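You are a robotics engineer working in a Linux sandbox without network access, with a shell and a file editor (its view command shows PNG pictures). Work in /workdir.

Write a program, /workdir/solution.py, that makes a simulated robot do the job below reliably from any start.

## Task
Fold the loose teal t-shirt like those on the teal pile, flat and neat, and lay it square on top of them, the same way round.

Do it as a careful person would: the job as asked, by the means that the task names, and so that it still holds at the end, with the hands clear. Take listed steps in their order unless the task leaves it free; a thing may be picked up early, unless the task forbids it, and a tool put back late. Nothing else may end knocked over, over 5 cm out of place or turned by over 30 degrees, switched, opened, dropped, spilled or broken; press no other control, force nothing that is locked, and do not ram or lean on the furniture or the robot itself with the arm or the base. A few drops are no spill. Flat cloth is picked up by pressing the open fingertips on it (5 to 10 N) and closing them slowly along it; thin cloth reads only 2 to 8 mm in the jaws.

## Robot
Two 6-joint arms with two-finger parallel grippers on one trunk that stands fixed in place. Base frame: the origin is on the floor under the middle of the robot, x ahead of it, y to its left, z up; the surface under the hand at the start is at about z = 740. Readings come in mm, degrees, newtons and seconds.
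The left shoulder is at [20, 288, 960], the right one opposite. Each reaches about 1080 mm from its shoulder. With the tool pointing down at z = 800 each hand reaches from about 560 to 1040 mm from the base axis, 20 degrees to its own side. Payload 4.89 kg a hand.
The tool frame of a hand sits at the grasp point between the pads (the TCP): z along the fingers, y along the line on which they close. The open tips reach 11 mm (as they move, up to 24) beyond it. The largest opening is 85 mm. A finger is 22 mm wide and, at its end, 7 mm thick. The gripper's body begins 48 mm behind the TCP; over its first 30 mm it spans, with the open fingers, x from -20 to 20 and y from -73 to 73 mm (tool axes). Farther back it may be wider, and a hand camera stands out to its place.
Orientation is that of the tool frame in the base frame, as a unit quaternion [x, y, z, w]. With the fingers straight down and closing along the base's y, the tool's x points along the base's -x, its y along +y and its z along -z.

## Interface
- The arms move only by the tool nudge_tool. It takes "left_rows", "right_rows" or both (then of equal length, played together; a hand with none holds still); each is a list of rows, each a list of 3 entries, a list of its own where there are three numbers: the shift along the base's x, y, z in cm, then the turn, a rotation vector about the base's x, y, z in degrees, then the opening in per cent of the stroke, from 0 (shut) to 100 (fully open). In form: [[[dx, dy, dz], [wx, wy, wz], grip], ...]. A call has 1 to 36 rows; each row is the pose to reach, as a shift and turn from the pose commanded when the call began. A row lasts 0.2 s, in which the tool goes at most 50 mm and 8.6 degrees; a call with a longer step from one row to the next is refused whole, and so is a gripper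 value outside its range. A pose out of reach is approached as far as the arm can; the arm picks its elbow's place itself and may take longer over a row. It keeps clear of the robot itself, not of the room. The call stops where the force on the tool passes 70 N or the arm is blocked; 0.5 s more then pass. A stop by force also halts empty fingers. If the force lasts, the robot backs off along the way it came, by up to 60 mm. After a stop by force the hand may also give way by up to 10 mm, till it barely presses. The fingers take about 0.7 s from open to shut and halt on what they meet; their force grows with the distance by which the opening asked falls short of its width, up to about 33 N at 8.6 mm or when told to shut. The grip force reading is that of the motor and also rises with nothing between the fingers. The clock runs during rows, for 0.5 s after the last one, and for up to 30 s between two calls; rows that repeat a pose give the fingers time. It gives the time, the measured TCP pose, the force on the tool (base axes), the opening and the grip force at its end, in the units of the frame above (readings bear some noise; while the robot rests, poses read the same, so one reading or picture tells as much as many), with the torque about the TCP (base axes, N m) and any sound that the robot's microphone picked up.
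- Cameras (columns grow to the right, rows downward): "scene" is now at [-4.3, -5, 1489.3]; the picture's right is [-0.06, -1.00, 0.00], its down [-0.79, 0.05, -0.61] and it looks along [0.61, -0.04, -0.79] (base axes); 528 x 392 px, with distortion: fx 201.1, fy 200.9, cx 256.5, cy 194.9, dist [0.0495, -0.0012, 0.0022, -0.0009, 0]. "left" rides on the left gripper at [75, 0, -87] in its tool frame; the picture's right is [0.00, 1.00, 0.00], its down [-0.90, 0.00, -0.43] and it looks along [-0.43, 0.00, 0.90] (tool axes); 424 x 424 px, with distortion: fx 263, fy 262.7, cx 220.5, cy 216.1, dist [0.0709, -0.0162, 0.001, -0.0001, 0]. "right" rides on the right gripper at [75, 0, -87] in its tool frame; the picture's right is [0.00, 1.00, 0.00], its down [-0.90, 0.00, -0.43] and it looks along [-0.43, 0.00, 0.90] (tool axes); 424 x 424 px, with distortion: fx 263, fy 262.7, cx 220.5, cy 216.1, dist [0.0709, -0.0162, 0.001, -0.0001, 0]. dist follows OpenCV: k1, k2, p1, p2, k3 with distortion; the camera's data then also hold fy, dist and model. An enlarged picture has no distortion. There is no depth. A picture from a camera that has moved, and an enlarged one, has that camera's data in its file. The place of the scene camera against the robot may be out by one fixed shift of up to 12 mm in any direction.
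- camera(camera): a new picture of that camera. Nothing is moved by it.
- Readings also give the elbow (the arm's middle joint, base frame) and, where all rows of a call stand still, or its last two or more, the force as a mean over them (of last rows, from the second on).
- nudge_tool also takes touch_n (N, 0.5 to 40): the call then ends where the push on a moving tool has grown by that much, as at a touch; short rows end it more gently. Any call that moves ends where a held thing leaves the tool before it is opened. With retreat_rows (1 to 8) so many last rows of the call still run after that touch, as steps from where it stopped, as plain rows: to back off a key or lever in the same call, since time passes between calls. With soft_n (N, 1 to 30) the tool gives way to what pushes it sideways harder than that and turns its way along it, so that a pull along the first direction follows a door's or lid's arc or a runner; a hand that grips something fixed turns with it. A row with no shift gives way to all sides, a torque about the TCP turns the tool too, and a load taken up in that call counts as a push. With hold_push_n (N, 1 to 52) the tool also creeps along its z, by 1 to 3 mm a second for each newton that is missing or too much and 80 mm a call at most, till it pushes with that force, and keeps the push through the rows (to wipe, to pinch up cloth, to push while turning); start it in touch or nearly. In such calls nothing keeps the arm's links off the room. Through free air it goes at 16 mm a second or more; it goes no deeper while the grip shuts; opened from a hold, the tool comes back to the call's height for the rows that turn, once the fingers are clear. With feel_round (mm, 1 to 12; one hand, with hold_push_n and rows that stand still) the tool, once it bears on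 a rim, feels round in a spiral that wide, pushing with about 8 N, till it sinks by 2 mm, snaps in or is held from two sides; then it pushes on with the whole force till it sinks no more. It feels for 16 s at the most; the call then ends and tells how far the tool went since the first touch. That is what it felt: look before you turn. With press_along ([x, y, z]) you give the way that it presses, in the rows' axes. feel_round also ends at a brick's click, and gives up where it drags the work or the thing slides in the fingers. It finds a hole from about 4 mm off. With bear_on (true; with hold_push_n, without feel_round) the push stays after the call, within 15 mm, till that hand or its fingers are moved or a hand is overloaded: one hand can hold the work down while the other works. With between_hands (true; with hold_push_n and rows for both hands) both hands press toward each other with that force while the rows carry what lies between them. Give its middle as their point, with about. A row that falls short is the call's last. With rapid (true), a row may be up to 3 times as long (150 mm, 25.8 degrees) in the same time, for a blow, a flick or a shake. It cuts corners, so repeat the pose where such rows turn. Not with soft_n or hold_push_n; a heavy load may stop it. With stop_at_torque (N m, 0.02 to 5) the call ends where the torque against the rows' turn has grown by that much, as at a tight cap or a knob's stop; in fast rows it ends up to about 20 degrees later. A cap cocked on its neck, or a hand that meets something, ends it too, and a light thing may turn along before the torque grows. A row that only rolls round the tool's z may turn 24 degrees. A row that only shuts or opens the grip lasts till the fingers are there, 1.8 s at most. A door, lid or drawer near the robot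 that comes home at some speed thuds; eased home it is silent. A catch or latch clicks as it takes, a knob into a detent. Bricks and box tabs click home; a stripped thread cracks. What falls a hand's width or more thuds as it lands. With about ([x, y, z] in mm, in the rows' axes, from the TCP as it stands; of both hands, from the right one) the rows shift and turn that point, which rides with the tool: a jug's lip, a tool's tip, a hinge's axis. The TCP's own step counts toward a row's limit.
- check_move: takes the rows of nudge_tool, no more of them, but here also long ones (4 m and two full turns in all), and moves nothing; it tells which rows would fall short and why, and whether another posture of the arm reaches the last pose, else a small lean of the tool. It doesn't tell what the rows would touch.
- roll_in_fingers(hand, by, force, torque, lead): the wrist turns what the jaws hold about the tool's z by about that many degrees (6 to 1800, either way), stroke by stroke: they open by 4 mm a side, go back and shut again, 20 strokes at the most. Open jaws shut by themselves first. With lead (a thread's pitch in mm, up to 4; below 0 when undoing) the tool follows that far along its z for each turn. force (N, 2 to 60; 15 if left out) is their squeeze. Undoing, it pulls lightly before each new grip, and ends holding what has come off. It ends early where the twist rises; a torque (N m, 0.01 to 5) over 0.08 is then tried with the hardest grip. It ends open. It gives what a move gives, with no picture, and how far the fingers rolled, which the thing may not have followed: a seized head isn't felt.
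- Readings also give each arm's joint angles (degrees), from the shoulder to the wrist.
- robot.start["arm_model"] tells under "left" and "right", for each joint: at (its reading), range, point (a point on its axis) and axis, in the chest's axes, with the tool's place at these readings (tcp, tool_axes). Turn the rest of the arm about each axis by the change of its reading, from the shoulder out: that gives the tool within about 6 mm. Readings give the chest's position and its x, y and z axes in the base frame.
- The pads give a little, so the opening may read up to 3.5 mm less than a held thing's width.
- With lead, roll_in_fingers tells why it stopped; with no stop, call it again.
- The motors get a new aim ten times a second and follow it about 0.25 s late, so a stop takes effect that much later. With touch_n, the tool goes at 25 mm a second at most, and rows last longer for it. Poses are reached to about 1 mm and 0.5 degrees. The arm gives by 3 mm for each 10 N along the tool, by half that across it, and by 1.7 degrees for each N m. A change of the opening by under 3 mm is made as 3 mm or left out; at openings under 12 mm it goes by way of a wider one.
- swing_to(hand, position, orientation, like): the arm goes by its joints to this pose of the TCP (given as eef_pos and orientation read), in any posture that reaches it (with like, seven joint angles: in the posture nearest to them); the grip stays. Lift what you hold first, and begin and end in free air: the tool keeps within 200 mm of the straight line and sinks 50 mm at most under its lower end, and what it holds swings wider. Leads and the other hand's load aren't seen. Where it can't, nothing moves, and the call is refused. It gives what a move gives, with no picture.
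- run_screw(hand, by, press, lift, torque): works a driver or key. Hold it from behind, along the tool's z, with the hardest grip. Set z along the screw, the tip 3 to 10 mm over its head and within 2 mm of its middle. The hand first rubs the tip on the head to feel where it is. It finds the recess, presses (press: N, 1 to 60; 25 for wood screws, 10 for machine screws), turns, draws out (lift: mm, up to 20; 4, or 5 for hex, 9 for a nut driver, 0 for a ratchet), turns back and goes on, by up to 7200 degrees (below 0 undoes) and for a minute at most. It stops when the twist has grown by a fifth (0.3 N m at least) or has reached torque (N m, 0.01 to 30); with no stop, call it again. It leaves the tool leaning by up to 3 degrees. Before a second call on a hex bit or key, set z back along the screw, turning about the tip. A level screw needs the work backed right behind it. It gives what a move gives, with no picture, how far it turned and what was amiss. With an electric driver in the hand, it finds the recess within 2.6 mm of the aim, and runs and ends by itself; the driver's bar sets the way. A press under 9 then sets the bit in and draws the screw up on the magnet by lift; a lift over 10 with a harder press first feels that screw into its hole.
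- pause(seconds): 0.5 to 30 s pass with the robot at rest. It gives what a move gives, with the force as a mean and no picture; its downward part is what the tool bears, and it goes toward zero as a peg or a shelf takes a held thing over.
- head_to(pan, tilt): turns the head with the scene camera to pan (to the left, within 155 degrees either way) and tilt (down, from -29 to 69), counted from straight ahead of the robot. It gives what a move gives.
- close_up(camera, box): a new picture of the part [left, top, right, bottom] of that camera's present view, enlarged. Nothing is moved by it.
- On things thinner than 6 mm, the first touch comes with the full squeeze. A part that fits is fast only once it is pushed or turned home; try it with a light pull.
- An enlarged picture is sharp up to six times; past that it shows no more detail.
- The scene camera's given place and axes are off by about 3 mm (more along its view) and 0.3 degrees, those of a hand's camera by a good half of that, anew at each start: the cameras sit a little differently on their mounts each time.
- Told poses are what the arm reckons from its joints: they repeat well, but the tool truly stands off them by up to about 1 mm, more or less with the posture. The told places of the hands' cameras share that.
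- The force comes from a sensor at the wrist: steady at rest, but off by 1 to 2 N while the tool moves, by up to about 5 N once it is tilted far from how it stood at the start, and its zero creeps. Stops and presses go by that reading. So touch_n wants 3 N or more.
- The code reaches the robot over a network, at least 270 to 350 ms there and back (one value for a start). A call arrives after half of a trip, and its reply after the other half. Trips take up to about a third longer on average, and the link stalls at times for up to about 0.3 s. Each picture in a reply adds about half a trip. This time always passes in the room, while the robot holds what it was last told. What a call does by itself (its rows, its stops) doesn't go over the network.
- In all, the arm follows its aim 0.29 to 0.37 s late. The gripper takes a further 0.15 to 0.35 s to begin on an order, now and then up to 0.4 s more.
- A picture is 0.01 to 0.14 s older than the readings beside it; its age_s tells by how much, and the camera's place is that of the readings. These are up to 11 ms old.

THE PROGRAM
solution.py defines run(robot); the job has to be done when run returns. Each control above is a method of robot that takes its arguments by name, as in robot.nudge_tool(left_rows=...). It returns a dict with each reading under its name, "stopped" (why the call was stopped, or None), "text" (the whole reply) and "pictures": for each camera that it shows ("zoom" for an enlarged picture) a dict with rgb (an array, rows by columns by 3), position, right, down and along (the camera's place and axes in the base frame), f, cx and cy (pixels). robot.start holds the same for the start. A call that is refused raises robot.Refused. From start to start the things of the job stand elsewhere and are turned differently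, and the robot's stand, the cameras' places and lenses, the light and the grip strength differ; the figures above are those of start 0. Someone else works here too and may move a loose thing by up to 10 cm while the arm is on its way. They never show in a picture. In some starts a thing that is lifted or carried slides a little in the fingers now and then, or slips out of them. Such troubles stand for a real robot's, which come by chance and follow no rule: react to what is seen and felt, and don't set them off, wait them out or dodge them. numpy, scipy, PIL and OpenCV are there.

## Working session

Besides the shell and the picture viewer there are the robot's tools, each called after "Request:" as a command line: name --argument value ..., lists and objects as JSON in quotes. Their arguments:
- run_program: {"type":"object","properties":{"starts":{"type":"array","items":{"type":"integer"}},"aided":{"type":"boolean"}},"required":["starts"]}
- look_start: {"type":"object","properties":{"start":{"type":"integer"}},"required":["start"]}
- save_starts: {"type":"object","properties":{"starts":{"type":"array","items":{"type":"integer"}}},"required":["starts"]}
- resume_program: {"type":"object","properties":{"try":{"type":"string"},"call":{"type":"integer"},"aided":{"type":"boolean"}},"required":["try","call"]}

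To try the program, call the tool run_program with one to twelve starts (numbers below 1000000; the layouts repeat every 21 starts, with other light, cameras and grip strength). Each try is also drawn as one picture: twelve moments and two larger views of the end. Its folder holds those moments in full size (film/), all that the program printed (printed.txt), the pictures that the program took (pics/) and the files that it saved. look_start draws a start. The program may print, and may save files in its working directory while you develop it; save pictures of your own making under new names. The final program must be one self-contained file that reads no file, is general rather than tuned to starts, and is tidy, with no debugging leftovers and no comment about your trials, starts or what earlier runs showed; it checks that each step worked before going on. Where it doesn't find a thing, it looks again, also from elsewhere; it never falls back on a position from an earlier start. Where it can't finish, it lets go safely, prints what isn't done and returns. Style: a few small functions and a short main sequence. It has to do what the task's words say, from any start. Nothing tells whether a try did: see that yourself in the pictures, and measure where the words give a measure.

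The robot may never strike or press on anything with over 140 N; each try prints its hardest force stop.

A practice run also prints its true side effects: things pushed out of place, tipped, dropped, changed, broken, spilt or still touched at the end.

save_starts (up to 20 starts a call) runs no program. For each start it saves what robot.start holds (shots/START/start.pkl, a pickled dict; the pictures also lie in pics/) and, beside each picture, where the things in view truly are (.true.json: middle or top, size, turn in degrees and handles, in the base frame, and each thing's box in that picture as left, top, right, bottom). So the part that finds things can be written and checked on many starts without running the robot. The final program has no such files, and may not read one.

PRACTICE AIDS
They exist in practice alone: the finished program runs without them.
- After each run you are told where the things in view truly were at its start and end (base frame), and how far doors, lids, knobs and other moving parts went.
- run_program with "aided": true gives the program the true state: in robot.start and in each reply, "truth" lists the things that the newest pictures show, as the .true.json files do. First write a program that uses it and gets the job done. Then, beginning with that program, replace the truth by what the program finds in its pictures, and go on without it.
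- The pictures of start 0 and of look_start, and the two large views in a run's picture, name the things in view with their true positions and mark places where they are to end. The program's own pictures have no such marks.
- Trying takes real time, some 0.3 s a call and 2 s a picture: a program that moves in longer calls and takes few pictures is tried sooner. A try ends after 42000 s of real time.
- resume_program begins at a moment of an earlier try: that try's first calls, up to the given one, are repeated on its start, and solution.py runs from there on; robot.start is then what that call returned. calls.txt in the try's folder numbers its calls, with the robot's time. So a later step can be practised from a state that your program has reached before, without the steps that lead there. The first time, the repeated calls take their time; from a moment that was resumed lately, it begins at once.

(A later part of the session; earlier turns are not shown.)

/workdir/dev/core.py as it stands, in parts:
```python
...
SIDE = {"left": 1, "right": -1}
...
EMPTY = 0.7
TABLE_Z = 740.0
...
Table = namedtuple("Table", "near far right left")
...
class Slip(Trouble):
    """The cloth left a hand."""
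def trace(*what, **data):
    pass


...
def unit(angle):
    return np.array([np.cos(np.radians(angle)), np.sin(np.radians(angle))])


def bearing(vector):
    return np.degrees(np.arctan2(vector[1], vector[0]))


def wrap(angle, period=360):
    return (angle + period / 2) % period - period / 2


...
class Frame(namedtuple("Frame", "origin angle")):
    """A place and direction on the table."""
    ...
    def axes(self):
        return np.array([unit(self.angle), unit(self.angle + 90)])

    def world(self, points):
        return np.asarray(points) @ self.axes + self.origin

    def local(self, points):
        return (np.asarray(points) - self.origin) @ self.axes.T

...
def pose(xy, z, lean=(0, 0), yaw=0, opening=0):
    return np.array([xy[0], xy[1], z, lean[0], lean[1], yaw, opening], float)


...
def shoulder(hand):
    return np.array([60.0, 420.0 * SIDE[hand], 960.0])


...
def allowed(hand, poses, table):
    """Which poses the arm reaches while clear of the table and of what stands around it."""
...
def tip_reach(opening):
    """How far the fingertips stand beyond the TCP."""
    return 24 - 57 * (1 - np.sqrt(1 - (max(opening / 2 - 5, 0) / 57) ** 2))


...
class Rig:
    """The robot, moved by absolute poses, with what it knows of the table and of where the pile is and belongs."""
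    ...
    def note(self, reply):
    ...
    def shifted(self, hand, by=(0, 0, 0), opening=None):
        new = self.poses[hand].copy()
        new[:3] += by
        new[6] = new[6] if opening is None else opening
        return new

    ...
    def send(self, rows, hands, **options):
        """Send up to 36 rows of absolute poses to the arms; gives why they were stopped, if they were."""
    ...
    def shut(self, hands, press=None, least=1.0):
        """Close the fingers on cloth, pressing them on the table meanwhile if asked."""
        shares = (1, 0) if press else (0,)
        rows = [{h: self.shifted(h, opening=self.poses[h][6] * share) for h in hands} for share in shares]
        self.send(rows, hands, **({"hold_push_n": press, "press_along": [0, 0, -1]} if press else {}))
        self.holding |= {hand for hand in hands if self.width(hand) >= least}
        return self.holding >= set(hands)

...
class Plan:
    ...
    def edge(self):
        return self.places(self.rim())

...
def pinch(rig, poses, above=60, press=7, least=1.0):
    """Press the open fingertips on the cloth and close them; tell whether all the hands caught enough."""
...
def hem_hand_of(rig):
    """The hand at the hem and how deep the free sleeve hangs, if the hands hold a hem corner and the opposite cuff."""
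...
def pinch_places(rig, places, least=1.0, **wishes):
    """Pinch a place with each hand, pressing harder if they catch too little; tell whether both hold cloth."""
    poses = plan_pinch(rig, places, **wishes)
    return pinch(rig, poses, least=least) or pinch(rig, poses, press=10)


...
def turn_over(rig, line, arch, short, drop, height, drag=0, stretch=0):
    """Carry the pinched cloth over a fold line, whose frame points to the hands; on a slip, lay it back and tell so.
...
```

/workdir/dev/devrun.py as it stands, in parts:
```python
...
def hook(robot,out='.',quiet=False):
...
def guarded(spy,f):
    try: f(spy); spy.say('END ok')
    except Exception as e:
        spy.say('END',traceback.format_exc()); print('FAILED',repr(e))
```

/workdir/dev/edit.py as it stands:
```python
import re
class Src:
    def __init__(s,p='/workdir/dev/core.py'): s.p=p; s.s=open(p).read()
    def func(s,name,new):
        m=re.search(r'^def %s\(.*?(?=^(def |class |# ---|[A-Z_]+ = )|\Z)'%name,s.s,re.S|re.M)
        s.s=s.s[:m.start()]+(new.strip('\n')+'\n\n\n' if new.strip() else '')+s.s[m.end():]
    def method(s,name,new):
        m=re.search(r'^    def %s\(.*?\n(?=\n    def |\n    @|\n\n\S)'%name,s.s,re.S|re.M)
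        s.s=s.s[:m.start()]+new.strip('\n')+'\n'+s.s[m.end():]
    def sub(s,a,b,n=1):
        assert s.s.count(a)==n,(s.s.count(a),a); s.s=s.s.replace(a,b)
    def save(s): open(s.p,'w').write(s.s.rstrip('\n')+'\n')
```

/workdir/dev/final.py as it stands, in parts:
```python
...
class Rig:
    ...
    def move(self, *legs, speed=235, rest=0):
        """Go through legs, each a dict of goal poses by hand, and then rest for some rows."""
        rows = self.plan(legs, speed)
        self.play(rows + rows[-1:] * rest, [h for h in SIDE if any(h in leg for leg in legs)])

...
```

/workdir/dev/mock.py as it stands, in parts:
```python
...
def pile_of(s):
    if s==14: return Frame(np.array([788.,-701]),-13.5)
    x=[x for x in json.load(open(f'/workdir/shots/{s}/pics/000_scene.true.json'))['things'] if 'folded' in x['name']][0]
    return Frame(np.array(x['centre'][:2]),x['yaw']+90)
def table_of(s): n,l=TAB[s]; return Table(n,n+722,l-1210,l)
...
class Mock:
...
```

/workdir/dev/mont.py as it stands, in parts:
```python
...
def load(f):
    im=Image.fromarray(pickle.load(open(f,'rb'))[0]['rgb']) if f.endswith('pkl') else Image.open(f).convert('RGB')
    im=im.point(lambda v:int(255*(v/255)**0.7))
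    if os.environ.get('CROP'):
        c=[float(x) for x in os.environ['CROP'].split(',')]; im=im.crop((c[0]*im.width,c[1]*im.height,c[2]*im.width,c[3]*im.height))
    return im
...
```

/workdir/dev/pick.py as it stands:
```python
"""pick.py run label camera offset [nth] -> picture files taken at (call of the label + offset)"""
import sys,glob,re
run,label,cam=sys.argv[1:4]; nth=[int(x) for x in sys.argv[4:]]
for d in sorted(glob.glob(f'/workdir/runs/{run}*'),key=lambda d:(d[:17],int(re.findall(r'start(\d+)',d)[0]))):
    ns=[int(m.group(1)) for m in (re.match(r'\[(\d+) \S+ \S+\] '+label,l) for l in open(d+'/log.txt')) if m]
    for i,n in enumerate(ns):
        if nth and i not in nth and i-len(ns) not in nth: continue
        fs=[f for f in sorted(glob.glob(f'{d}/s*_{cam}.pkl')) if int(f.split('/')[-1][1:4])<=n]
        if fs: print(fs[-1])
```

View /tmp/a.png

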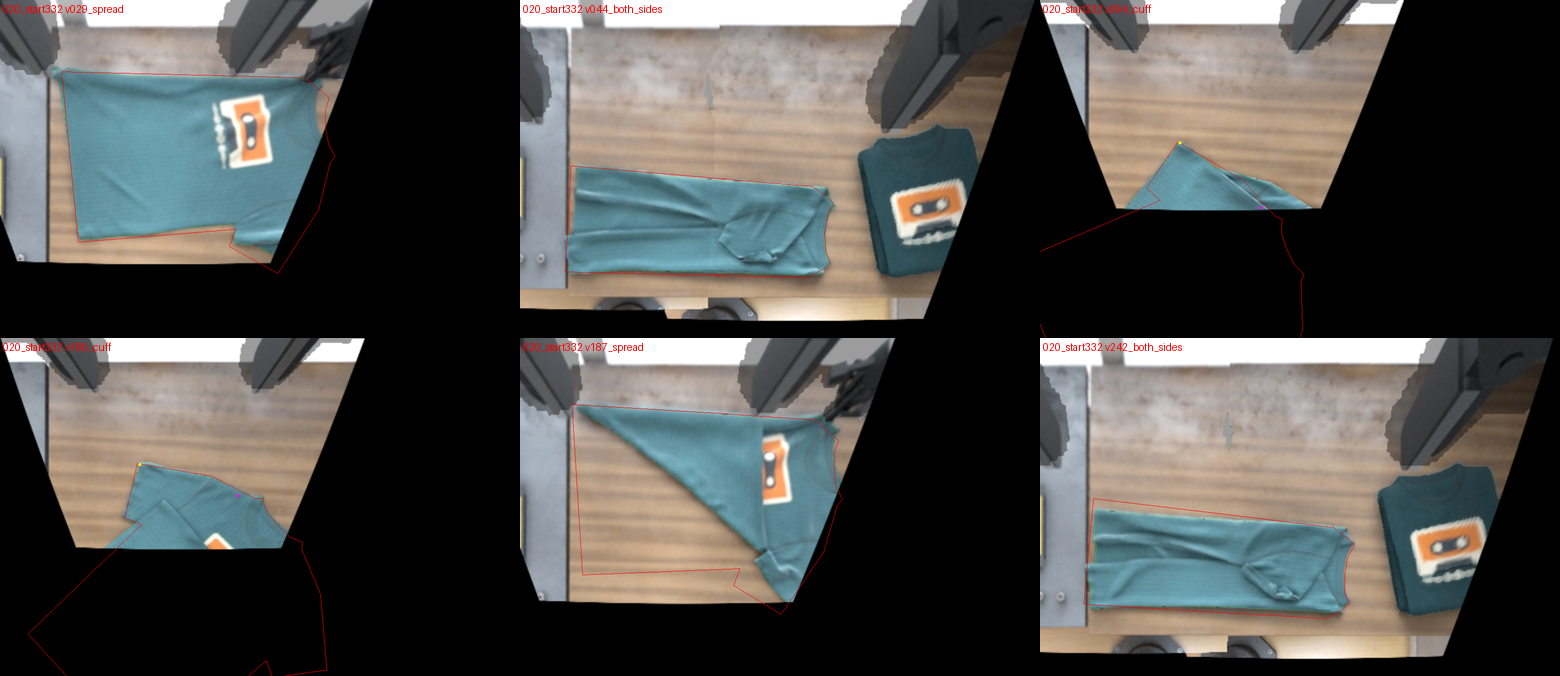

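```bash
cd /workdir/dev; cat rs.py; python - <<'E'
import glob,re,collections
c=collections.Counter()
for f in glob.glob('/workdir/runs/0[12]*_start*/log.txt'):
    if int(f.split('/')[-2][:3])<11: continue
    for l in open(f):
        for h,w in re.findall(r' ([lr])\[.*?\] w([\d.]+)',l):
            if float(w)<2.6: c[float(w)]+=1
            if .5<float(w)<1.8: print(f.split('/')[-2],l[:14],h,w,'!!' in l)
print(sorted(c.items()))
E
grep -E '^\[(1[5-9]|2[0-9]|3[01]) ' ../runs/015_start301/log.txt | cut -c1-200; sed -n 15,19p ../runs/015_start301/calls.txt
```

```text
"""resume experiments"""
import core,devrun,numpy as np,re,os
from core import *
STATE={303:(Table(505,1225,-850,360),Frame(np.array([688.,-267.]),-4.6))}
def make(spy):
    rig=Rig.__new__(Rig); rig.robot=spy; rig.readings=dict(spy.start); rig.holding=set()
    rig.poses={h:pose((0,0),0,opening=STROKE) for h in SIDE}; rig.note(spy.start)
    rig.table,rig.pile=STATE[int(re.findall(r'start(\d+)',os.getcwd())[-1])]; rig.home=rig.pile; rig.carried=True
    return rig
def see(rig,first=()):
    sights=look(rig,{"right":rig.pile.origin-[20,0]},first=first); plan=Plan(sights,rig.table,PILE_Z+12)
    cloth=rig.pile.local(plan.places(largest(plan.cloth)))
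    core.trace("stacked",cloth.min(0),cloth.max(0),plan=plan,outline=rig.pile.world(FOLDED),truth=True)
def tuck(rig,side,along,stops,tilt=0,opening=STROKE):
    pile=rig.pile; way=pile.angle-90*side; size=11*abs(unit(tilt)).sum(); yaw=min((wrap(way),wrap(way+180)),key=abs)
    face=pile.world([along,side*PILE_SIZE[1]/2])
    P=[{"right":pose(face+unit(way)*(a-size),TABLE_Z+size+h,tilt*unit(way),yaw,opening)} for a,h in [(-34,120),(-34,stops[0][1])]+stops+[(stops[-1][0],120)]]
    rig.move(*P[:2]); rig.move(*P[2:-1],speed=60,rest=1)
    core.trace("in",shoot=["scene"],rig=rig,truth=True)
    return [P[-1]]
def go(spy):
    rig=make(spy)
    see(rig,tuck(rig,1,50,[(-30,41),(25,41)]))
    see(rig,tuck(rig,-1,75,[(-30,41),(25,41)]))
    see(rig,tuck(rig,1,10,[(-30,41),(25,41)]))
    see(rig,tuck(rig,1,50,[(-30,41),(40,41)]))
    see(rig,tuck(rig,1,10,[(-30,41),(40,41)]))
015_start303 [108 312s 4]   r 1.2 False
015_start303 [109 316s 4]   r 1.2 False
015_start303 [110 319s 4]   r 1.6 False
015_start303 [112 325s 4]   r 1.2 False
015_start303 [113 328s 4]   r 1.2 False
015_start303 [114 331s 4]   r 1.2 False
015_start303 [115 336s 4]   r 1.2 False
015_start303 [118 338s 4]   r 1.2 False
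015_start303 [120 341s 4]   r 1.2 False
015_start303 [121 344s 4]   r 1.2 False
015_start303 [122 348s 4]   r 1.2 False
015_start303 [123 350s 4]   r 1.6 True
015_start303 [125 356s 4]   r 1.2 False
020_start332 [314 838s 6]   r 1.2 False
020_start332 [315 843s 6]   r 0.7 False
020_start332 [316 847s 6]   r 0.7 False
020_start332 [318 853s 6]   r 0.7 False
020_start332 [319 855s 6]   r 0.7 False
020_start332 [320 858s 6]   r 0.7 False
020_start332 [321 862s 6]   r 0.7 False
020_start332 [324 865s 6]   r 0.7 False
020_start332 [326 869s 7]   r 0.7 False
020_start332 [329 875s 7]   r 0.7 False
020_start332 [332 880s 7]   r 0.7 False
020_start332 [335 883s 7]   r 0.7 False
020_start332 [337 887s 7]   r 0.7 False
020_start332 [340 893s 7]   r 0.7 False
020_start332 [343 898s 7]   r 0.7 False
020_start332 [346 902s 7]   r 0.7 False
020_start332 [348 908s 7]   r 0.7 False
012_start231 [97 252s 9324] r 1.7 False
012_start250 [89 192s 6922] r 1.5 False
012_start250 [90 196s 7063] r 1.5 False
012_start250 [93 200s 7175] r 1.5 False
012_start250 [95 204s 7268] r 1.5 False
012_start250 [98 207s 7347] r 1.5 False
012_start250 [100 210s 7416 r 1.5 False
012_start250 [101 216s 7593 r 1.5 False
012_start250 [103 220s 7801 r 1.5 False
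012_start250 [106 229s 8034 r 1.5 False
012_start250 [107 231s 8093 r 1.5 False
012_start250 [108 235s 8225 r 1.5 False
012_start250 [110 239s 8351 r 1.5 False
012_start250 [111 246s 8607 r 1.5 False
012_start250 [112 251s 8836 r 1.5 False
012_start250 [114 257s 9078 r 1.5 False
[(0.0, 16), (0.4, 1), (0.7, 16), (1.2, 12), (1.5, 15), (1.6, 2), (1.7, 1), (2.0, 20), (2.1, 27), (2.3, 159), (2.4, 110), (2.5, 21)]
[15 33s 0]   . l[600, 0, 1720, 79, -42, -28] w4.8 F[0.9, -2.3, -4.0] r[651, -47, 1050, 49, 57, 50] w3.2 F[4.2, -1.3, -1.1]
[15 33s 0] took
[15 33s 0] span 673.45
[16 37s 0]   . l[830, 395, 1331, 25, -23, -50] w4.8 F[0.0, -1.5, -1.0] r[830, -287, 1329, 26, 23, 50] w3.2 F[2.6, 0.5, -2.1]
[17 40s 0]   . l[830, 440, 1330, 25, -23, -50] w4.8 F[-0.2, -4.4, -1.5] r[830, -332, 1330, 25, 23, 50] w2.7 F[2.6, 2.5, -1.7]
[18 40s 0] diagonal [  0   0  20  50  85 120 160 200 240 245 285 275 245 230 200 170 135  80  80   0] 1169.00 {'left': 40.9375, 'right': 114.6875} 245.69
[19 45s 0]   . l[600, 326, 1168, 39, -46, -50] w4.4 F[-0.1, -1.4, -2.5] r[600, -1, 1723, 79, 42, 28] w2.7 F[2.9, -0.1, -1.8]
[20 47s 1]   . l[600, 325, 1168, 39, -46, -50] w85.2 F[0.1, -1.5, -2.3] r[599, -1, 1723, 79, 42, 28] w3.2 F[3.0, -0.5, -2.6]
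[21 50s 1]   . l[600, 325, 1168, 39, -46, -50] w85.2 F[0.0, -1.5, -2.3] r[599, -1, 1723, 79, 42, 28] w3.2 F[3.3, -0.6, -2.7]
[22 54s 1]   . l[530, 190, 1002, 41, -63, -57] w85.2 F[0.1, -1.7, -3.2] r[600, 0, 1723, 80, 42, 28] w3.2 F[3.2, -0.4, -2.5]
[25 57s 1]   . l[526, 183, 1052, 49, -57, -50] w85.2 F[0.2, -1.6, -2.8] r[600, 0, 1723, 80, 42, 28] w3.2 F[3.6, 0.1, -2.8]
[26 57s 1] lowest [ 610.7   83.9 1051.6] [ 614.2   83.8 1051.4]
[27 60s 1]   . l[616, 82, 1052, 48, -57, -50] w85.2 F[-0.3, -1.5, -3.0] r[600, 0, 1724, 80, 42, 28] w3.2 F[3.0, -1.0, -2.1]
[28 64s 1]   . l[616, 82, 1052, 48, -57, -50] w2.7 F[0.2, -1.4, -3.3] r[600, 0, 1723, 80, 42, 28] w3.2 F[3.0, -0.8, -2.3]
[28 64s 1] took
[28 64s 1] span 677.14
[29 69s 1]   . l[829, 397, 1330, 25, -23, -50] w2.7 F[-0.3, -1.8, -1.7] r[830, -289, 1330, 25, 23, 50] w2.7 F[2.8, 0.2, -1.8]
[30 71s 1]   . l[830, 434, 1330, 25, -23, -50] w2.7 F[-0.4, -4.8, -1.8] r[829, -326, 1330, 25, 23, 50] w2.7 F[2.8, 3.0, -2.1] !! stopped in row 9 (right hand): the force on the tool changed by as much
[31 71s 1] diagonal [  0   0  25  65  95 135 175 215 255 265 245 225 210 185 155 130 105  75  80] 1077.75 {'left': 51.5625, 'right': 94.375} 232.30
15 32.8 s nudge_tool
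16 36.9 s nudge_tool
17 39.8 s nudge_tool
18 40.2 s camera
19 45.2 s nudge_tool
```

```bash
cd /workdir/dev; cat > e11.py <<'E'
from edit import Src
s=Src()
s.sub('EMPTY = 0.7','EMPTY = 1.0')
s.sub('def shut(self, hands, press=None, least=1.0):','def shut(self, hands, press=None, least=EMPTY):')
s.sub('def pinch(rig, poses, above=60, press=7, least=1.0):','def pinch(rig, poses, above=60, press=7, least=EMPTY):')
s.sub('def pinch_places(rig, places, least=1.0, **wishes):','def pinch_places(rig, places, least=EMPTY, **wishes):')
s.func('pinch_poses','''
def pinch_poses(table, hand, xy, yaw, opening, surface=TABLE_Z + 3, slack=30, tilt=0, flips=(0, 180), toe=(0, 0), over=None):
    """Poses with both fingertips on a place, closing across the yaw and leaning along it; the nearest to the wish first.

    The toe is a small lean toward the cloth, which keeps the outer finger on the table beside a thick edge.
    If the cloth is to be carried over a fold line, the wrist must be able to keep its yaw on the other side.
    """
    tilts, turns, flips = (v.ravel() for v in np.meshgrid(range(-48, 49, 6), range(-slack, slack + 1, 10), flips))
    heading = bearing(xy - shoulder(hand)[:2])
    yaws = heading + wrap(yaw + turns + flips - heading)
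    ways, closing, reach = unit(yaws).T, unit(yaws + 90).T, tip_reach(opening)
    leans = ways * tilts[:, None] + closing * (closing @ toe)[:, None]
    cosines, sines = unit(tilts)
    poses = np.c_[xy - reach * np.sin(np.radians(leans)), surface + reach * cosines + 11 * abs(sines),
                  leans, yaws, np.full(len(yaws), opening)]
    poses = poses[np.argsort(abs(tilts - tilt) + 0.6 * abs(turns) + 0.05 * abs(yaws))]
    if over:
        onward = bearing(over.world(over.local(xy) * [-1, 1]) - shoulder(hand)[:2])
        poses = poses[abs(poses[:, 5] - onward - 12 * SIDE[hand]) < 155]
    return poses[allowed(hand, poses, table) & allowed(hand, poses + [0, 0, 70, 0, 0, 0, 0], table)]
''')
s.sub('opening=40, slack=90):\n        turn_over','opening=40, slack=90, over=line):\n        turn_over')
s.sub('''    if (pinch_places(rig, places, 2.5, yaw=line.angle + 90, opening=54, surface=TABLE_Z + 4, slack=90, toe=-6 * line.axes[0])
            and turn_over(rig, line, arch=0.8, short=75, drop=30, height=32, drag=drag, stretch=10)):
''','''    held = pinch_places(rig, places, 2.5, yaw=line.angle + 90, opening=54, surface=TABLE_Z + 4, slack=90,
                        toe=-6 * line.axes[0], over=line)
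    if held and turn_over(rig, line, arch=0.8, short=75, drop=30, height=32, drag=drag, stretch=10):
''')
s.sub('''    hem_hand = "left" if depths.argmax()''','''    if middle.mean() < 40:
        rig.holding = {max(beside, key=beside.get)}
        raise Slip("the shirt hangs from one hand only")
    hem_hand = "left" if depths.argmax()''')
s.save()
E
python e11.py; cat > rs.py <<'E'
"""resume experiments"""
import core,devrun,numpy as np,re,os
from core import *
TABLES={301:Table(230,950,-800,410),332:Table(275,995,-1045,155),303:Table(505,1225,-850,360)}
def make(spy):
    rig=Rig.__new__(Rig); rig.robot=spy; rig.readings=dict(spy.start); rig.holding=set(SIDE)
    rig.poses={h:pose((0,0),0,yaw=-50*SIDE[h]) for h in SIDE}; rig.note(spy.start)
    rig.table=TABLES[int(re.findall(r'start(\d+)',os.getcwd())[-1])]; rig.pile=rig.home=Frame(np.array([521.,-424]),-10); rig.carried=False
    return rig
def shake(rig,steps,slack=10):
    base={h:rig.shifted(h,(0,-slack*s,0)) for h,s in SIDE.items()}; taut=dict(rig.poses)
    rows=[base]*2+[{h:base[h]+pose(d[:2],d[2]) for h in SIDE} for d in np.array(steps,float)]+[base]*5+[taut]*3
    rig.send(rows,list(SIDE),rapid=True)
    core.trace("shaken",hem_hand_of(rig))
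def go(spy):
    rig=make(spy); hem_hand_of(rig)
    shake(rig,[(0,0,70),(0,0,-70)]*3)
    shake(rig,[(0,0,140),(0,0,140),(0,0,0),(0,0,-140),(0,0,-140),(0,0,0)]*2)
    shake(rig,[(-70,0,0),(70,0,0)]*3)
E
cat > ../solution.py <<'E'
import sys
sys.path.insert(0, '/workdir/dev')
import devrun, rs
def run(robot):
    devrun.guarded(devrun.hook(robot), rs.go)
E
```

```text
(no output)
```

Request:
resume_program --try "015_start301" --call 17 --aided true

```text
start 301: the program ran to its end; ended at 49 s after 7 calls; force stops 0; side effects: gig tee is still touched; picture: runs/021_start301/film.png
truly, at the start (base frame, mm): loose teal t-shirt middle [477.0, -75.0, 781.0], its own corners (two of the hem, then the upper outer ends) [[343.0, -26.0, 742.0], [478.0, -56.0, 741.0], [389.0, -149.0, 743.0], [411.0, 6.0, 741.0]], the middle of its top edge [617.0, -89.0, 749.0], 13% lying open; folded teal t-shirt middle [520.0, -423.0, 769.0], turned -100.0 degrees; folded teal t-shirt middle [535.0, -421.0, 749.0], turned -103.0 degrees
truly, at the end (base frame, mm): loose teal t-shirt middle [852.0, -9.0, 1278.0], its own corners (two of the hem, then the upper outer ends) [[842.0, 405.0, 1360.0], [843.0, 102.0, 1071.0], [811.0, -335.0, 1390.0], [882.0, -2.0, 1035.0]], the middle of its top edge [866.0, -253.0, 1320.0], 17% lying open
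```

```bash
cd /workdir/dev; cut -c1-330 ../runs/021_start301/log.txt
```

```text
[1 40s 7] diagonal [  0   0  20  50  85 120 160 200 240 245 285 275 250 230 200 165 135  80  80   0] 1168.75 {'left': 40.9375, 'right': 114.375} 245.98
[1 40s 7]     T {'centre': [846, -9, 1259], 'corners': [[799, -370, 1350], [866, -322, 1282], [858, 424, 1323], [832, 442, 1315]], 'top_z': 1378.0, 'own_corners': [[839, 434, 1309], [831, 100, 1057], [811, -365, 1327], [858, 16, 1016]], 'lies_open': 0.14, 'neck': [860, -268, 1262]}
[2 42s 43]   . l[830, 431, 1378, 25, -23, -50] w4.8 F[0.0, -2.5, -1.7] r[830, -323, 1392, 26, 23, 50] w2.7 F[2.6, 0.7, -2.1] !! left hand out of reach, approached as far as the arm can: row 3 (row 3: joint 3 at its end (1 is at the shoulder); short by 21.0 mm and 0.0 degrees) right hand out of reach, approached as far as the arm
[3 42s 51] diagonal [  0   0  25  65 100 140 180 215 255 255 300 290 265 245 210 175 135  80  80] 1241.25 {'left': 51.875, 'right': 135.625} 260.30
[3 42s 51]     T {'centre': [845, -10, 1303], 'corners': [[798, -360, 1412], [869, -315, 1299], [857, 417, 1371], [831, 432, 1364]], 'top_z': 1440.0, 'own_corners': [[838, 425, 1358], [828, 96, 1097], [810, -356, 1389], [853, 6, 1057]], 'lies_open': 0.15, 'neck': [859, -265, 1321]}
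[3 42s 51] shaken None
[4 45s 82]   . l[829, 421, 1383, 26, -23, -50] w4.8 F[-0.3, -2.2, -1.2] r[828, -313, 1394, 26, 23, 50] w2.7 F[2.4, 0.9, -1.6] !! left hand out of reach, approached as far as the arm can: row 3 (row 3: joint 3 at its end (1 is at the shoulder); short by 136.0 mm and 0.0 degrees) right hand out of reach, approached as far as the a
[5 45s 89] diagonal [  0   0  35  80 120 165 205 240 285 265 320 295 270 250 215 170 125  85  75] 1251.00 {'left': 67.8125, 'right': 148.125} 276.02
[5 45s 89]     T {'centre': [844, -9, 1292], 'corners': [[797, -350, 1414], [861, -321, 1298], [856, 408, 1375], [830, 423, 1367]], 'top_z': 1442.0, 'own_corners': [[837, 415, 1361], [828, 100, 1085], [809, -346, 1391], [852, 3, 1047]], 'lies_open': 0.16, 'neck': [859, -259, 1321]}
[5 45s 89] shaken None
[6 48s 142]   . l[834, 410, 1382, 26, -23, -50] w4.8 F[0.1, -1.8, -1.6] r[830, -302, 1393, 26, 23, 50] w2.7 F[2.5, 0.4, -1.5] !! left hand out of reach, approached as far as the arm can: row 4 (row 4: joint 3 at its end (1 is at the shoulder); short by 65.0 mm and 0.0 degrees) right hand out of reach, approached as far as the ar
[7 48s 149] diagonal [  0   0  45 100 135 180 220 260 290 285 330 305 275 250 210 155  95  85] 1161.25 {'left': 81.25, 'right': 162.8125} 288.30
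[7 48s 149]     T {'centre': [847, -9, 1278], 'corners': [[798, -339, 1414], [869, -316, 1301], [860, 398, 1374], [835, 412, 1366]], 'top_z': 1441.0, 'own_corners': [[842, 405, 1360], [843, 102, 1071], [811, -335, 1390], [854, -1, 1034]], 'lies_open': 0.17, 'neck': [863, -253, 1320]}
[7 48s 149] shaken None
[7 48s 149] END ok
```

View /workdir/runs/021_start301/film.png

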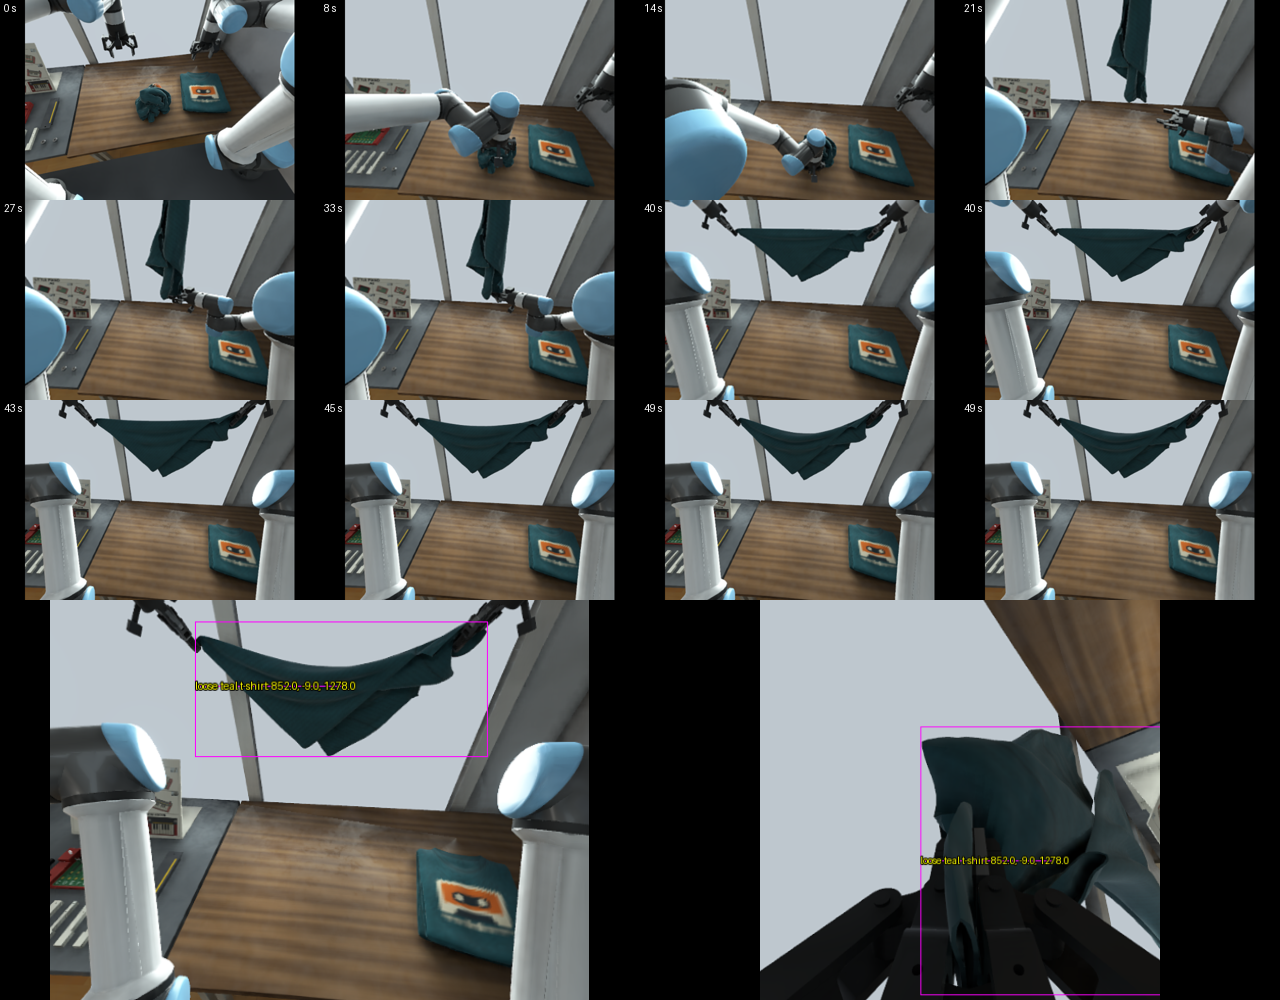

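```bash
cd /workdir/dev; python - <<'E'
s=open('rs.py').read()
s=s.replace("    rig=make(spy); hem_hand_of(rig)\n","    rig=make(spy); rig.move({h:rig.shifted(h,(-200,0,-90)) for h in SIDE},rest=3); hem_hand_of(rig)\n")
s=s.replace("shake(rig,[(0,0,140),(0,0,140),(0,0,0),(0,0,-140),(0,0,-140),(0,0,0)]*2)","shake(rig,[(0,0,140),(0,0,140),(0,0,0),(0,0,-100),(0,0,-100),(0,0,0)]*2)")
open('rs.py','w').write(s)
E
```

```text
(no output)
```

Request:
resume_program --try "015_start301" --call 17 --aided true

```text
start 301: the program ran to its end; ended at 59 s after 8 calls; force stops 0; side effects: gig tee is still touched; picture: runs/022_start301/film.png
truly, at the start (base frame, mm): loose teal t-shirt middle [477.0, -75.0, 781.0], its own corners (two of the hem, then the upper outer ends) [[343.0, -26.0, 742.0], [478.0, -56.0, 741.0], [389.0, -149.0, 743.0], [411.0, 6.0, 741.0]], the middle of its top edge [617.0, -89.0, 749.0], 13% lying open; folded teal t-shirt middle [520.0, -423.0, 769.0], turned -100.0 degrees; folded teal t-shirt middle [535.0, -421.0, 749.0], turned -103.0 degrees
truly, at the end (base frame, mm): loose teal t-shirt middle [646.0, -8.0, 1160.0], its own corners (two of the hem, then the upper outer ends) [[638.0, 435.0, 1219.0], [622.0, 108.0, 953.0], [610.0, -355.0, 1242.0], [652.0, 20.0, 908.0]], the middle of its top edge [658.0, -266.0, 1170.0], 13% lying open
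```

```bash
cd /workdir/dev; cut -c1-330 ../runs/022_start301/log.txt
```

```text
[1 43s 39]   . l[630, 440, 1239, 25, -23, -50] w4.8 F[0.0, -4.1, -1.3] r[629, -332, 1240, 25, 23, 50] w2.7 F[2.6, 2.3, -1.4]
[2 43s 45] diagonal [  0   0  20  50  90 130 175 215 260 250 285 275 250 225 200 165 125  75  75   0] 1184.00 {'left': 40.0, 'right': 107.5} 253.73
[2 43s 45]     T {'centre': [643, -9, 1167], 'corners': [[631, 441, 1224], [598, -369, 1261], [664, -326, 1192], [658, 424, 1232]], 'top_z': 1287.0, 'own_corners': [[638, 434, 1218], [618, 101, 965], [611, -365, 1238], [647, 15, 924]], 'lies_open': 0.15, 'neck': [657, -268, 1171]}
[3 47s 109]   . l[631, 440, 1240, 25, -23, -50] w4.8 F[-0.1, -3.9, -1.5] r[630, -332, 1240, 25, 23, 50] w2.7 F[2.4, 2.4, -1.4]
[4 47s 116] diagonal [  0   0  20  50  90 130 175 215 255 250 275 265 250 230 205 165 125  75  80   0] 1184.25 {'left': 42.5, 'right': 106.5625} 249.31
[4 47s 116]     T {'centre': [647, -8, 1158], 'corners': [[603, -357, 1267], [662, -327, 1192], [659, 423, 1232], [632, 442, 1225]], 'top_z': 1283.0, 'own_corners': [[639, 435, 1219], [633, 105, 952], [609, -355, 1241], [673, 20, 913]], 'lies_open': 0.13, 'neck': [657, -266, 1170]}
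[4 47s 116] shaken None
[5 54s 194]   . l[630, 440, 1240, 25, -23, -50] w4.8 F[-0.4, -3.7, -1.6] r[630, -332, 1240, 25, 23, 50] w2.7 F[2.3, 2.1, -2.2]
[6 54s 201] diagonal [  0   0  20  50  90 130 175 215 255 250 280 270 250 235 205 170 125  75  80  75] 1195.75 {'left': 42.5, 'right': 107.5} 251.57
[6 54s 201]     T {'centre': [647, -8, 1158], 'corners': [[604, -357, 1268], [663, -327, 1192], [658, 422, 1232], [632, 442, 1225]], 'top_z': 1284.0, 'own_corners': [[639, 435, 1219], [631, 105, 952], [610, -355, 1242], [670, 19, 913]], 'lies_open': 0.13, 'neck': [657, -266, 1170]}
[6 54s 201] shaken None
[7 58s 276]   . l[630, 440, 1240, 25, -23, -50] w4.8 F[0.1, -3.7, -1.8] r[630, -332, 1240, 25, 23, 50] w2.4 F[2.4, 2.3, -1.8]
[8 58s 283] diagonal [  0   0  20  50  85 125 170 210 265 245 280 270 245 220 195 155 120  75  80  80] 1170.25 {'left': 40.625, 'right': 101.25} 249.71
[8 58s 283]     T {'centre': [649, -8, 1159], 'corners': [[604, -358, 1268], [661, -328, 1192], [658, 423, 1233], [632, 442, 1225]], 'top_z': 1282.0, 'own_corners': [[638, 435, 1219], [631, 108, 952], [610, -355, 1242], [670, 20, 908]], 'lies_open': 0.13, 'neck': [660, -266, 1170]}
[8 58s 283] shaken None
[8 58s 283] END ok
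```

```bash
cd /workdir/dev; python - <<'E'
from mock import *
for s in range(20):
    t=table_of(s); p=pile_of(s); th=json.load(open(f'/workdir/shots/{s}/pics/000_scene.true.json'))['things'][0]['centre']
    print(s,t.near,t.left,'pile',p.origin.round(),'rel',round(p.origin[0]-t.near),round(p.origin[1]-t.right),round(p.angle),'heap',np.round(th[:2]),'rel',round(th[0]-t.near),round(th[1]-t.right))
E
cat > mc.py <<'E'
"""mc.py seed0 n mode: planning failures over jittered layouts"""
import sys,io,contextlib,collections,mock
from mock import *
seed0,n,mode=int(sys.argv[1]),int(sys.argv[2]),sys.argv[3]
lay0=core.lay_out; away0=core.lay_away
for seed in range(seed0,seed0+n):
    r=np.random.default_rng(seed); s=seed%20; face=int(r.random()<.25); m=Mock(s,face); m.hem=('left','right')[int(r.random()<.25)]
    J={'same':(8,8,2),'near':(35,45,8),'mix':(35,45,8)}[mode]
    dx,dy=r.uniform(-1,1,2)*J[0]; t=m.table; m.table=Table(t.near+dx,t.far+dx,t.right+dy,t.left+dy)
    m.pile=Frame(m.pile.origin+[dx,dy]+r.uniform(-1,1,2)*J[1],m.pile.angle+r.uniform(-1,1)*J[2])
    if mode=='mix':
        k=r.integers(20); m.pile=Frame(pile_of(k).origin-[table_of(k).near,table_of(k).right]+[m.table.near,m.table.right],pile_of(k).angle)
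    m.centre=m.centre+[dx,dy]; m.h1=m.h1+[dx,dy]
    shift=max(0,m.pile.origin[1]+300-m.centre[1]); m.centre=m.centre+[0,shift]; m.h1=m.h1+[0,shift]
    core.find_table=lambda sight:m.table
    def lay(rig,hand):
        f=lay0(rig,hand); return Frame(f.origin+r.uniform(-1,1,2)*[22,14],f.angle+r.uniform(-3,3))
    core.lay_out=lay; core.ATTEMPTS=1
    os.makedirs(f'/tmp/mc/{seed}',exist_ok=True); spy=devrun.hook(m,f'/tmp/mc/{seed}',quiet=True)
    tr=core.trace; core.trace=lambda *w,plan=None,shoot=(),tr=tr,**k:tr(*w,**k)
    where=[]
    def succeeds(step,rig):
        try: step(rig)
        except Trouble as e:
            import traceback; where.append([f.name for f in traceback.extract_tb(e.__traceback__)][2:]); print('Trouble',e); return False
        return True
    core.succeeds=succeeds
    buf=io.StringIO()
    with contextlib.redirect_stdout(buf): devrun.guarded(spy,core.run)
    o=buf.getvalue()
    if 'Trouble' in o or 'FAILED' in o or m.gap[0]<8:
        print(seed,'L',s,face,m.hem,'table',round(m.table.near),round(m.table.left),'pile',m.pile.origin.round(),round(m.pile.angle),m.gap,where[:1],o[o.find('Trouble'):].split('\n')[0] if 'Trouble' in o else o,flush=True)
print('done',mode,seed0,n)
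E
(python mc.py 0 200 same > /tmp/mc1.txt 2>&1 & python mc.py 1000 200 near > /tmp/mc2.txt 2>&1; wait); cat /tmp/mc1.txt /tmp/mc2.txt
```

```text
0 185 450 pile [ 542. -496.] rel 357 264 18 heap [519. -47.] rel 334 713
1 380 270 pile [ 649. -605.] rel 269 335 -9 heap [ 648. -296.] rel 268 644
2 280 565 pile [ 541. -251.] rel 261 394 -4 heap [586. 104.] rel 306 749
3 290 520 pile [ 609. -361.] rel 319 329 19 heap [594. -65.] rel 304 625
4 232 462 pile [ 515. -434.] rel 283 314 22 heap [ 583. -109.] rel 351 639
5 236 472 pile [ 581. -515.] rel 345 223 -5 heap [550. -35.] rel 314 703
6 195 515 pile [ 424. -448.] rel 229 247 7 heap [507.  25.] rel 312 720
7 228 420 pile [ 520. -423.] rel 292 367 -10 heap [477. -75.] rel 249 715
8 470 475 pile [ 749. -502.] rel 279 233 15 heap [ 776. -107.] rel 306 628
9 485 360 pile [ 811. -473.] rel 326 377 -5 heap [ 703. -138.] rel 218 712
10 335 305 pile [ 658. -656.] rel 323 249 8 heap [ 647. -178.] rel 312 727
11 183 382 pile [ 561. -574.] rel 378 254 11 heap [ 490. -112.] rel 307 716
12 232 412 pile [ 535. -456.] rel 303 342 2 heap [ 567. -162.] rel 335 636
13 425 522 pile [ 706. -382.] rel 281 306 10 heap [747. -39.] rel 322 649
14 432 225 pile [ 788. -701.] rel 356 284 -14 heap [ 716. -364.] rel 284 621
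15 230 530 pile [ 600. -364.] rel 370 316 -12 heap [583. -49.] rel 353 631
16 432 503 pile [ 706. -456.] rel 274 251 14 heap [758.  23.] rel 326 730
17 280 160 pile [ 531. -759.] rel 251 291 12 heap [ 602. -391.] rel 322 659
18 230 612 pile [ 489. -365.] rel 259 233 6 heap [557.  32.] rel 327 630
19 280 573 pile [ 545. -379.] rel 265 258 -3 heap [574.  -6.] rel 294 631
done same 0 200
1034 L 14 0 right table 402 254 pile [ 789. -704.] -20 (31, 'fold_in_half') [['bring_pile_near', 'working_place']] Trouble the pile is out of both hands' reach
1048 L 8 0 right table 501 455 pile [ 799. -558.] 7 (24, 'fold_in_half') [['bring_pile_near', 'working_place']] Trouble the pile is out of both hands' reach
1065 L 5 0 right table 260 486 pile [ 604. -537.] -6 (21, 'fold_in_half') [['bring_pile_near', 'working_place']] Trouble the pile is out of both hands' reach
1068 L 8 0 left table 447 476 pile [ 703. -533.] 20 (33, 'fold_in_half') [['bring_pile_near', 'working_place']] Trouble the pile is out of both hands' reach
1074 L 14 0 left table 466 248 pile [ 823. -690.] -17 (28, 'look_at_pile') [['bring_pile_near', 'working_place']] Trouble the pile is out of both hands' reach
1085 L 5 0 left table 251 473 pile [ 608. -546.] -6 (25, 'turn_over') [['bring_pile_near', 'working_place']] Trouble the pile is out of both hands' reach
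1088 L 8 0 right table 496 463 pile [ 804. -545.] 11 (26, 'look_at_pile') [['bring_pile_near', 'working_place']] Trouble the pile is out of both hands' reach
1108 L 8 0 left table 449 487 pile [ 742. -535.] 7 (33, 'fold_in_half') [['bring_pile_near', 'working_place']] Trouble the pile is out of both hands' reach
1114 L 14 1 left table 432 245 pile [ 814. -662.] -18 (26, 'bring_pile_near') [['bring_pile_near', 'working_place']] Trouble the pile is out of both hands' reach
1125 L 5 0 right table 243 499 pile [ 551. -521.] -9 (24, 'fold_in_half') [['bring_pile_near', 'working_place']] Trouble the pile is out of both hands' reach
1128 L 8 0 left table 445 442 pile [ 744. -568.] 18 (26, 'fold_in_half') [['bring_pile_near', 'working_place']] Trouble the pile is out of both hands' reach
1134 L 14 0 left table 402 221 pile [ 797. -717.] -20 (26, 'bring_pile_near') [['bring_pile_near', 'working_place']] Trouble the pile is out of both hands' reach
1169 L 9 1 left table 515 359 pile [ 873. -482.] -11 (30, 'fold_in_half') [['bring_pile_near', 'working_place']] Trouble the pile is out of both hands' reach
1185 L 5 0 right table 240 479 pile [ 574. -551.] -11 (20, 'fold_in_half') [['bring_pile_near', 'working_place']] Trouble the pile is out of both hands' reach
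1194 L 14 0 left table 464 206 pile [ 832. -735.] -12 (26, 'look_at_pile') [['bring_pile_near', 'working_place']] Trouble the pile is out of both hands' reach
done near 1000 200
```

```bash
cd /workdir/dev; (python mc.py 2000 220 mix > /tmp/mc1.txt 2>&1 & python mc.py 3000 220 mix > /tmp/mc2.txt 2>&1; wait); cat /tmp/mc1.txt /tmp/mc2.txt | cut -c1-200
```

```text
2034 L 14 1 left table 451 190 pile [ 821. -704.] -12 (28, 'turn_over') [['bring_pile_near', 'working_place']] Trouble the pile is out of both hands' reach
done mix 2000 220
3009 L 9 0 left table 503 327 pile [ 873. -567.] -12 (25, 'fold_in_half') [['bring_pile_near', 'working_place']] Trouble the pile is out of both hands' reach
done mix 3000 220
```

```bash
cd /workdir/dev; python t16.py 015 020 2>&1 | cut -c1-260; python t21.py 020 | cut -c1-60; grep -h '\] stacked' ../runs/020_start*/log.txt | cut -c1-170
```

```text
294 L 0 W [280 275 280 281] l/r 142 -143 | table [269 273 276] strip [231 238 242 253 260 262 268] half jaws [4.5, 4.5] jaws [8.0, 11.5] [6.8, 10.0] off [ 6 -5  1] -> [1.0, -9.0] 6.2 sw [18, 36, 0]
295 L 1 W [267 270 279 277] l/r 143 -137 | table [276 267 278] strip [251 250 253 256 261 268 283] half jaws [3.5, 4.1] jaws [9.2, 8.1] [8.1, 7.6] off [16 -8 -8] -> [15.0, 6.0] 4.5 sw [19, 37, 0]
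296 L 2 W [271 278 291 299] l/r 150 -149 | table [273 278 281] strip [248 252 256 261 270 272 278] half jaws [4.8, 5.3] jaws [8.4, 8.1] [7.3, 7.6] off [ 11 -14  -8] -> [8.0, -13.0] -3.6 sw [10, 24, 0]
298 L 4 W [277 277 303 306] l/r 163 -146 | table [275 273 275] strip [247 250 255 257 265 265 270] half jaws [4.8, 4.8] jaws [8.8, 9.6] [7.2, 8.4] off [10 -6 -3] -> [7.0, -4.0] 1.5 sw [0, 37, 0]
300 L 6 W [272 279 293 292] l/r 150 -146 | table [276 275 278] strip [247 253 253 258 265 267 267] half jaws [5.1, 6.1] jaws [8.0, 8.0] [7.0, 7.7] off [0 0 0] -> [14.0, 1.0] 6.3 sw [0, 36, 0]
301 L 7 W [269 266 275 281] l/r 138 -143 | table [263 262 270] strip [225 235 243 250 255 263 268] half jaws [4.1, 3.6] jaws [8.0, 8.0] [7.1, 7.1] off [16 -5 -3] -> [27.0, -6.0] 0.5 sw [23, 36, 0]
303 L 9 W [271 299 311 306] l/r 154 -160 | table [267 276 272] strip [234 238 242 246 256 263 276] half jaws [2.3, 2.9] jaws [7.5, 8.8] [7.2, 7.5] off [-10   8   6] -> [-3.0, -3.0] 5.2 sw [24, 37, 0]
304 L10 W [275 286 298 299] l/r 149 -151 | table [286 281 276] strip [250 255 261 262 268 271 271] half jaws [2.9, 3.9] jaws [7.5, 8.3] [7.3, 8.3] off [-6 -6 -1] -> [4.0, -6.0] 0.6 sw [23, 30, 0]
306 L12 W [270 281 298 302] l/r 154 -148 | table [277 275 280] strip [245 253 255 258 268 275 275] half jaws [3.9, 4.8] jaws [8.7, 8.7] [7.5, 7.5] off [ 6  4 -2] -> [3.0, 7.0] 3.2 sw [20, 36, 0]
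307 L13 W [273 272 274 272] l/r 137 -137 | table [276 271 276] strip [243 245 251 251 258 266 283] half jaws [4.0, 4.4] jaws [6.8, 8.5] [6.4, 7.5] off [ 12 -11  -3] -> [12.0, 2.0] -1.2 sw [28, 36, -1]
308 L14 W [278 286 299 292] l/r 151 -154 | table [276 279 278] strip [247 248 250 255 258 262 272] half jaws [4.0, 4.8] jaws [8.5, 8.8] [7.2, 7.5] off [0 0 0] -> [21.0, 6.0] 4.5 sw [21, 30, 0]
311 L17 W [268 264 275 274] l/r 140 -139 | table [270 265 266] strip [243 243 243 251 253 253 258] half jaws [4.3, 5.2] jaws [8.4, 8.1] [7.2, 7.5] off [21  0 -9] -> [28.0, -3.0] 4.6 sw [58, -6, 28]
316 L 1 W [265 275 284 296] l/r 151 -145 | table [268 277 278] strip [237 240 241 251 255 262 273] half jaws [2.0, 4.4] jaws [9.2, 8.4] [7.6, 7.2] off [ -3 -20   2] -> [7.0, -17.0] 2.6 sw [19, 37, -1]
318 L 3 W [274 282 294 299] l/r 148 -151 | table [268 268 270] strip [228 240 243 250 258 263 270] half jaws [3.1, 4.4] jaws [9.7, 9.7] [8.4, 8.8] off [ 5 -2 -8] -> [10.0, -7.0] 1.1 sw [4, 31, 0]
320 L 5 W [268 276 286 288] l/r 147 -142 | table [270 273 279] strip [238 245 250 258 268 270 275] half jaws [3.5, 5.1] jaws [8.1, 8.9] [6.8, 8.1] off [11  1 -1] -> [17.0, -1.0] 1.3 sw [22, 30, 0]
323 L 8 W [264 273 293 300] l/r 151 -153 | table [250 265 269] strip [230 238 243 243 253 263 273] half jaws [3.2, 3.2] jaws [8.8, 9.2] [7.5, 8.8] off [ 7 -5  3] -> [5.0, -4.0] 4.9 sw [20, 36, 0]
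325 L10 W [265 280 298 292] l/r 155 -146 | table [271 278 280] strip [236 243 245 256 261 265 270] half jaws [4.0, 6.8] jaws [8.8, 8.4] [7.9, 7.7] off [0 0 0] -> [12.0, 9.0] 4.0 sw [23, 30, 0]
326 L11 W [268 273 280 290] l/r 154 -136 | table [268 272 278] strip [240 245 242 253 262 273 270] half jaws [3.2, 4.3] jaws [7.9, 8.3] [6.8, 7.6] off [10  2 -2] -> [3.0, 6.0] 5.1 sw [29, 31, 0]
329 L14 W [264 271 277 281] l/r 137 -144 | table [273 273 276] strip [240 247 248 255 256 267 270] half jaws [4.1, 4.9] jaws [8.4, 10.0] [6.8, 8.1] off [24  2  0] -> [27.0, -1.0] 5.3 sw [18, 36, 0]
330 L15 W [269 270 282 282] l/r 146 -142 | table [272 278 278] strip [232 243 240 253 260 265 270] half jaws [4.2, 4.6] jaws [8.0, 7.6] [7.2, 7.2] off [12  2 -5] -> [13.0, 2.0] -0.6 sw [20, 30, 0]
331 L16 W [271 274 286 289] l/r 145 -144 | table [273 271 275] strip [245 250 250 255 260 265 271] half jaws [3.7, 5.9] jaws [8.7, 9.3] [7.1, 7.8] off [19 -2  1] -> [20.0, 2.0] 2.9 sw [20, 36, 0]
333 L18 W [272 278 295 305] l/r 149 -156 | table [268 268 275] strip [225 237 246 250 258 260 270] half jaws [5.0, 5.0] jaws [8.2, 8.9] [7.9, 7.9] off [  5  13 -15] -> [1.0, -7.0] -0.5 sw [1, 30, 0]
334 L19 W [275 281 296 306] l/r 158 -148 | table [273 273 281] strip [243 251 247 253 263 272 281] half jaws [3.5, 4.5] jaws [8.0, 9.2] [7.5, 8.0] off [ 9  6 -1] -> [12.0, -6.0] -1.8 sw [20, 36, 0]
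139 146 020_start333 18 ["0.66 {'left': 30.18973040236889, '
145 145 020_start318 3 ["3.81 {'left': 30.71101983988048, 'r
146 143 020_start326 11 ["28.77 {'left': 30.61391669170568, 
146 140 020_start329 14 ["17.57 {'left': 36.48343291367483, 
146 143 020_start330 15 ["20.38 {'left': 30.232624278306155,
146 150 020_start331 16 ["19.86 {'left': 36.43196457629317, 
147 149 020_start316 1 ["19.46 {'left': 36.527740801124736, 
147 138 020_start334 19 ["20.01 {'left': 36.23931321078237, 
148 149 020_start323 8 ["20.18 {'left': 36.3957667996377, 'r
149 0 020_start325 10 ["23.01 {'left': 29.925660103642315, '
150 146 020_start320 5 ["21.62 {'left': 30.051749576633597, 
[70 223s 3] stacked [(array([  7. , -16.9]), 2.61097861686531)] [-179.8 -147. ] [181.9 151.3] 169.29
[60 187s 2] stacked [(array([10.1, -6.7]), 1.086792526022208)] [-184.6 -154.3] [184.6 151. ] 170.25
[66 205s 2] stacked [(array([16.5, -0.7]), 1.2946592780960486)] [-181.  -144.2] [188.4 149. ] 174.34
[65 202s 2] stacked [(array([ 4.9, -3.2]), 4.82648490982811)] [-186.1 -155.8] [183.4 151.5] 172.59
[65 198s 2] stacked [(array([12.3,  8.7]), 3.955855677545401)] [-180.3 -149.2] [186.5 156.6] 173.17
[66 205s 2] stacked [(array([2.6, 5.2]), 5.078015085491842)] [-189.5 -137.2] [181.4 153.8] 164.02
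[70 223s 4] stacked [(array([27.5, -0.6]), 5.270727801523805)] [-180.1 -146.3] [193.6 139.8] 169.61
[66 195s 2] stacked [(array([13. ,  2.5]), -0.6455422092087701)] [-191.6 -143.5] [182.1 147.3] 166.86
[65 207s 2] stacked [(array([19.7,  1.9]), 2.8350792446711637)] [-188.8 -145.3] [192.6 145.6] 169.25
[60 186s 2] stacked [(array([ 1.4, -7.3]), -0.46392912395998565)] [-197.1 -158.9] [171.6 149. ] 165.99
[60 181s 2] stacked [(array([12.6, -6.2]), -1.8154053513191002)] [-191.2 -150.7] [185.1 158.4] 173.68
```

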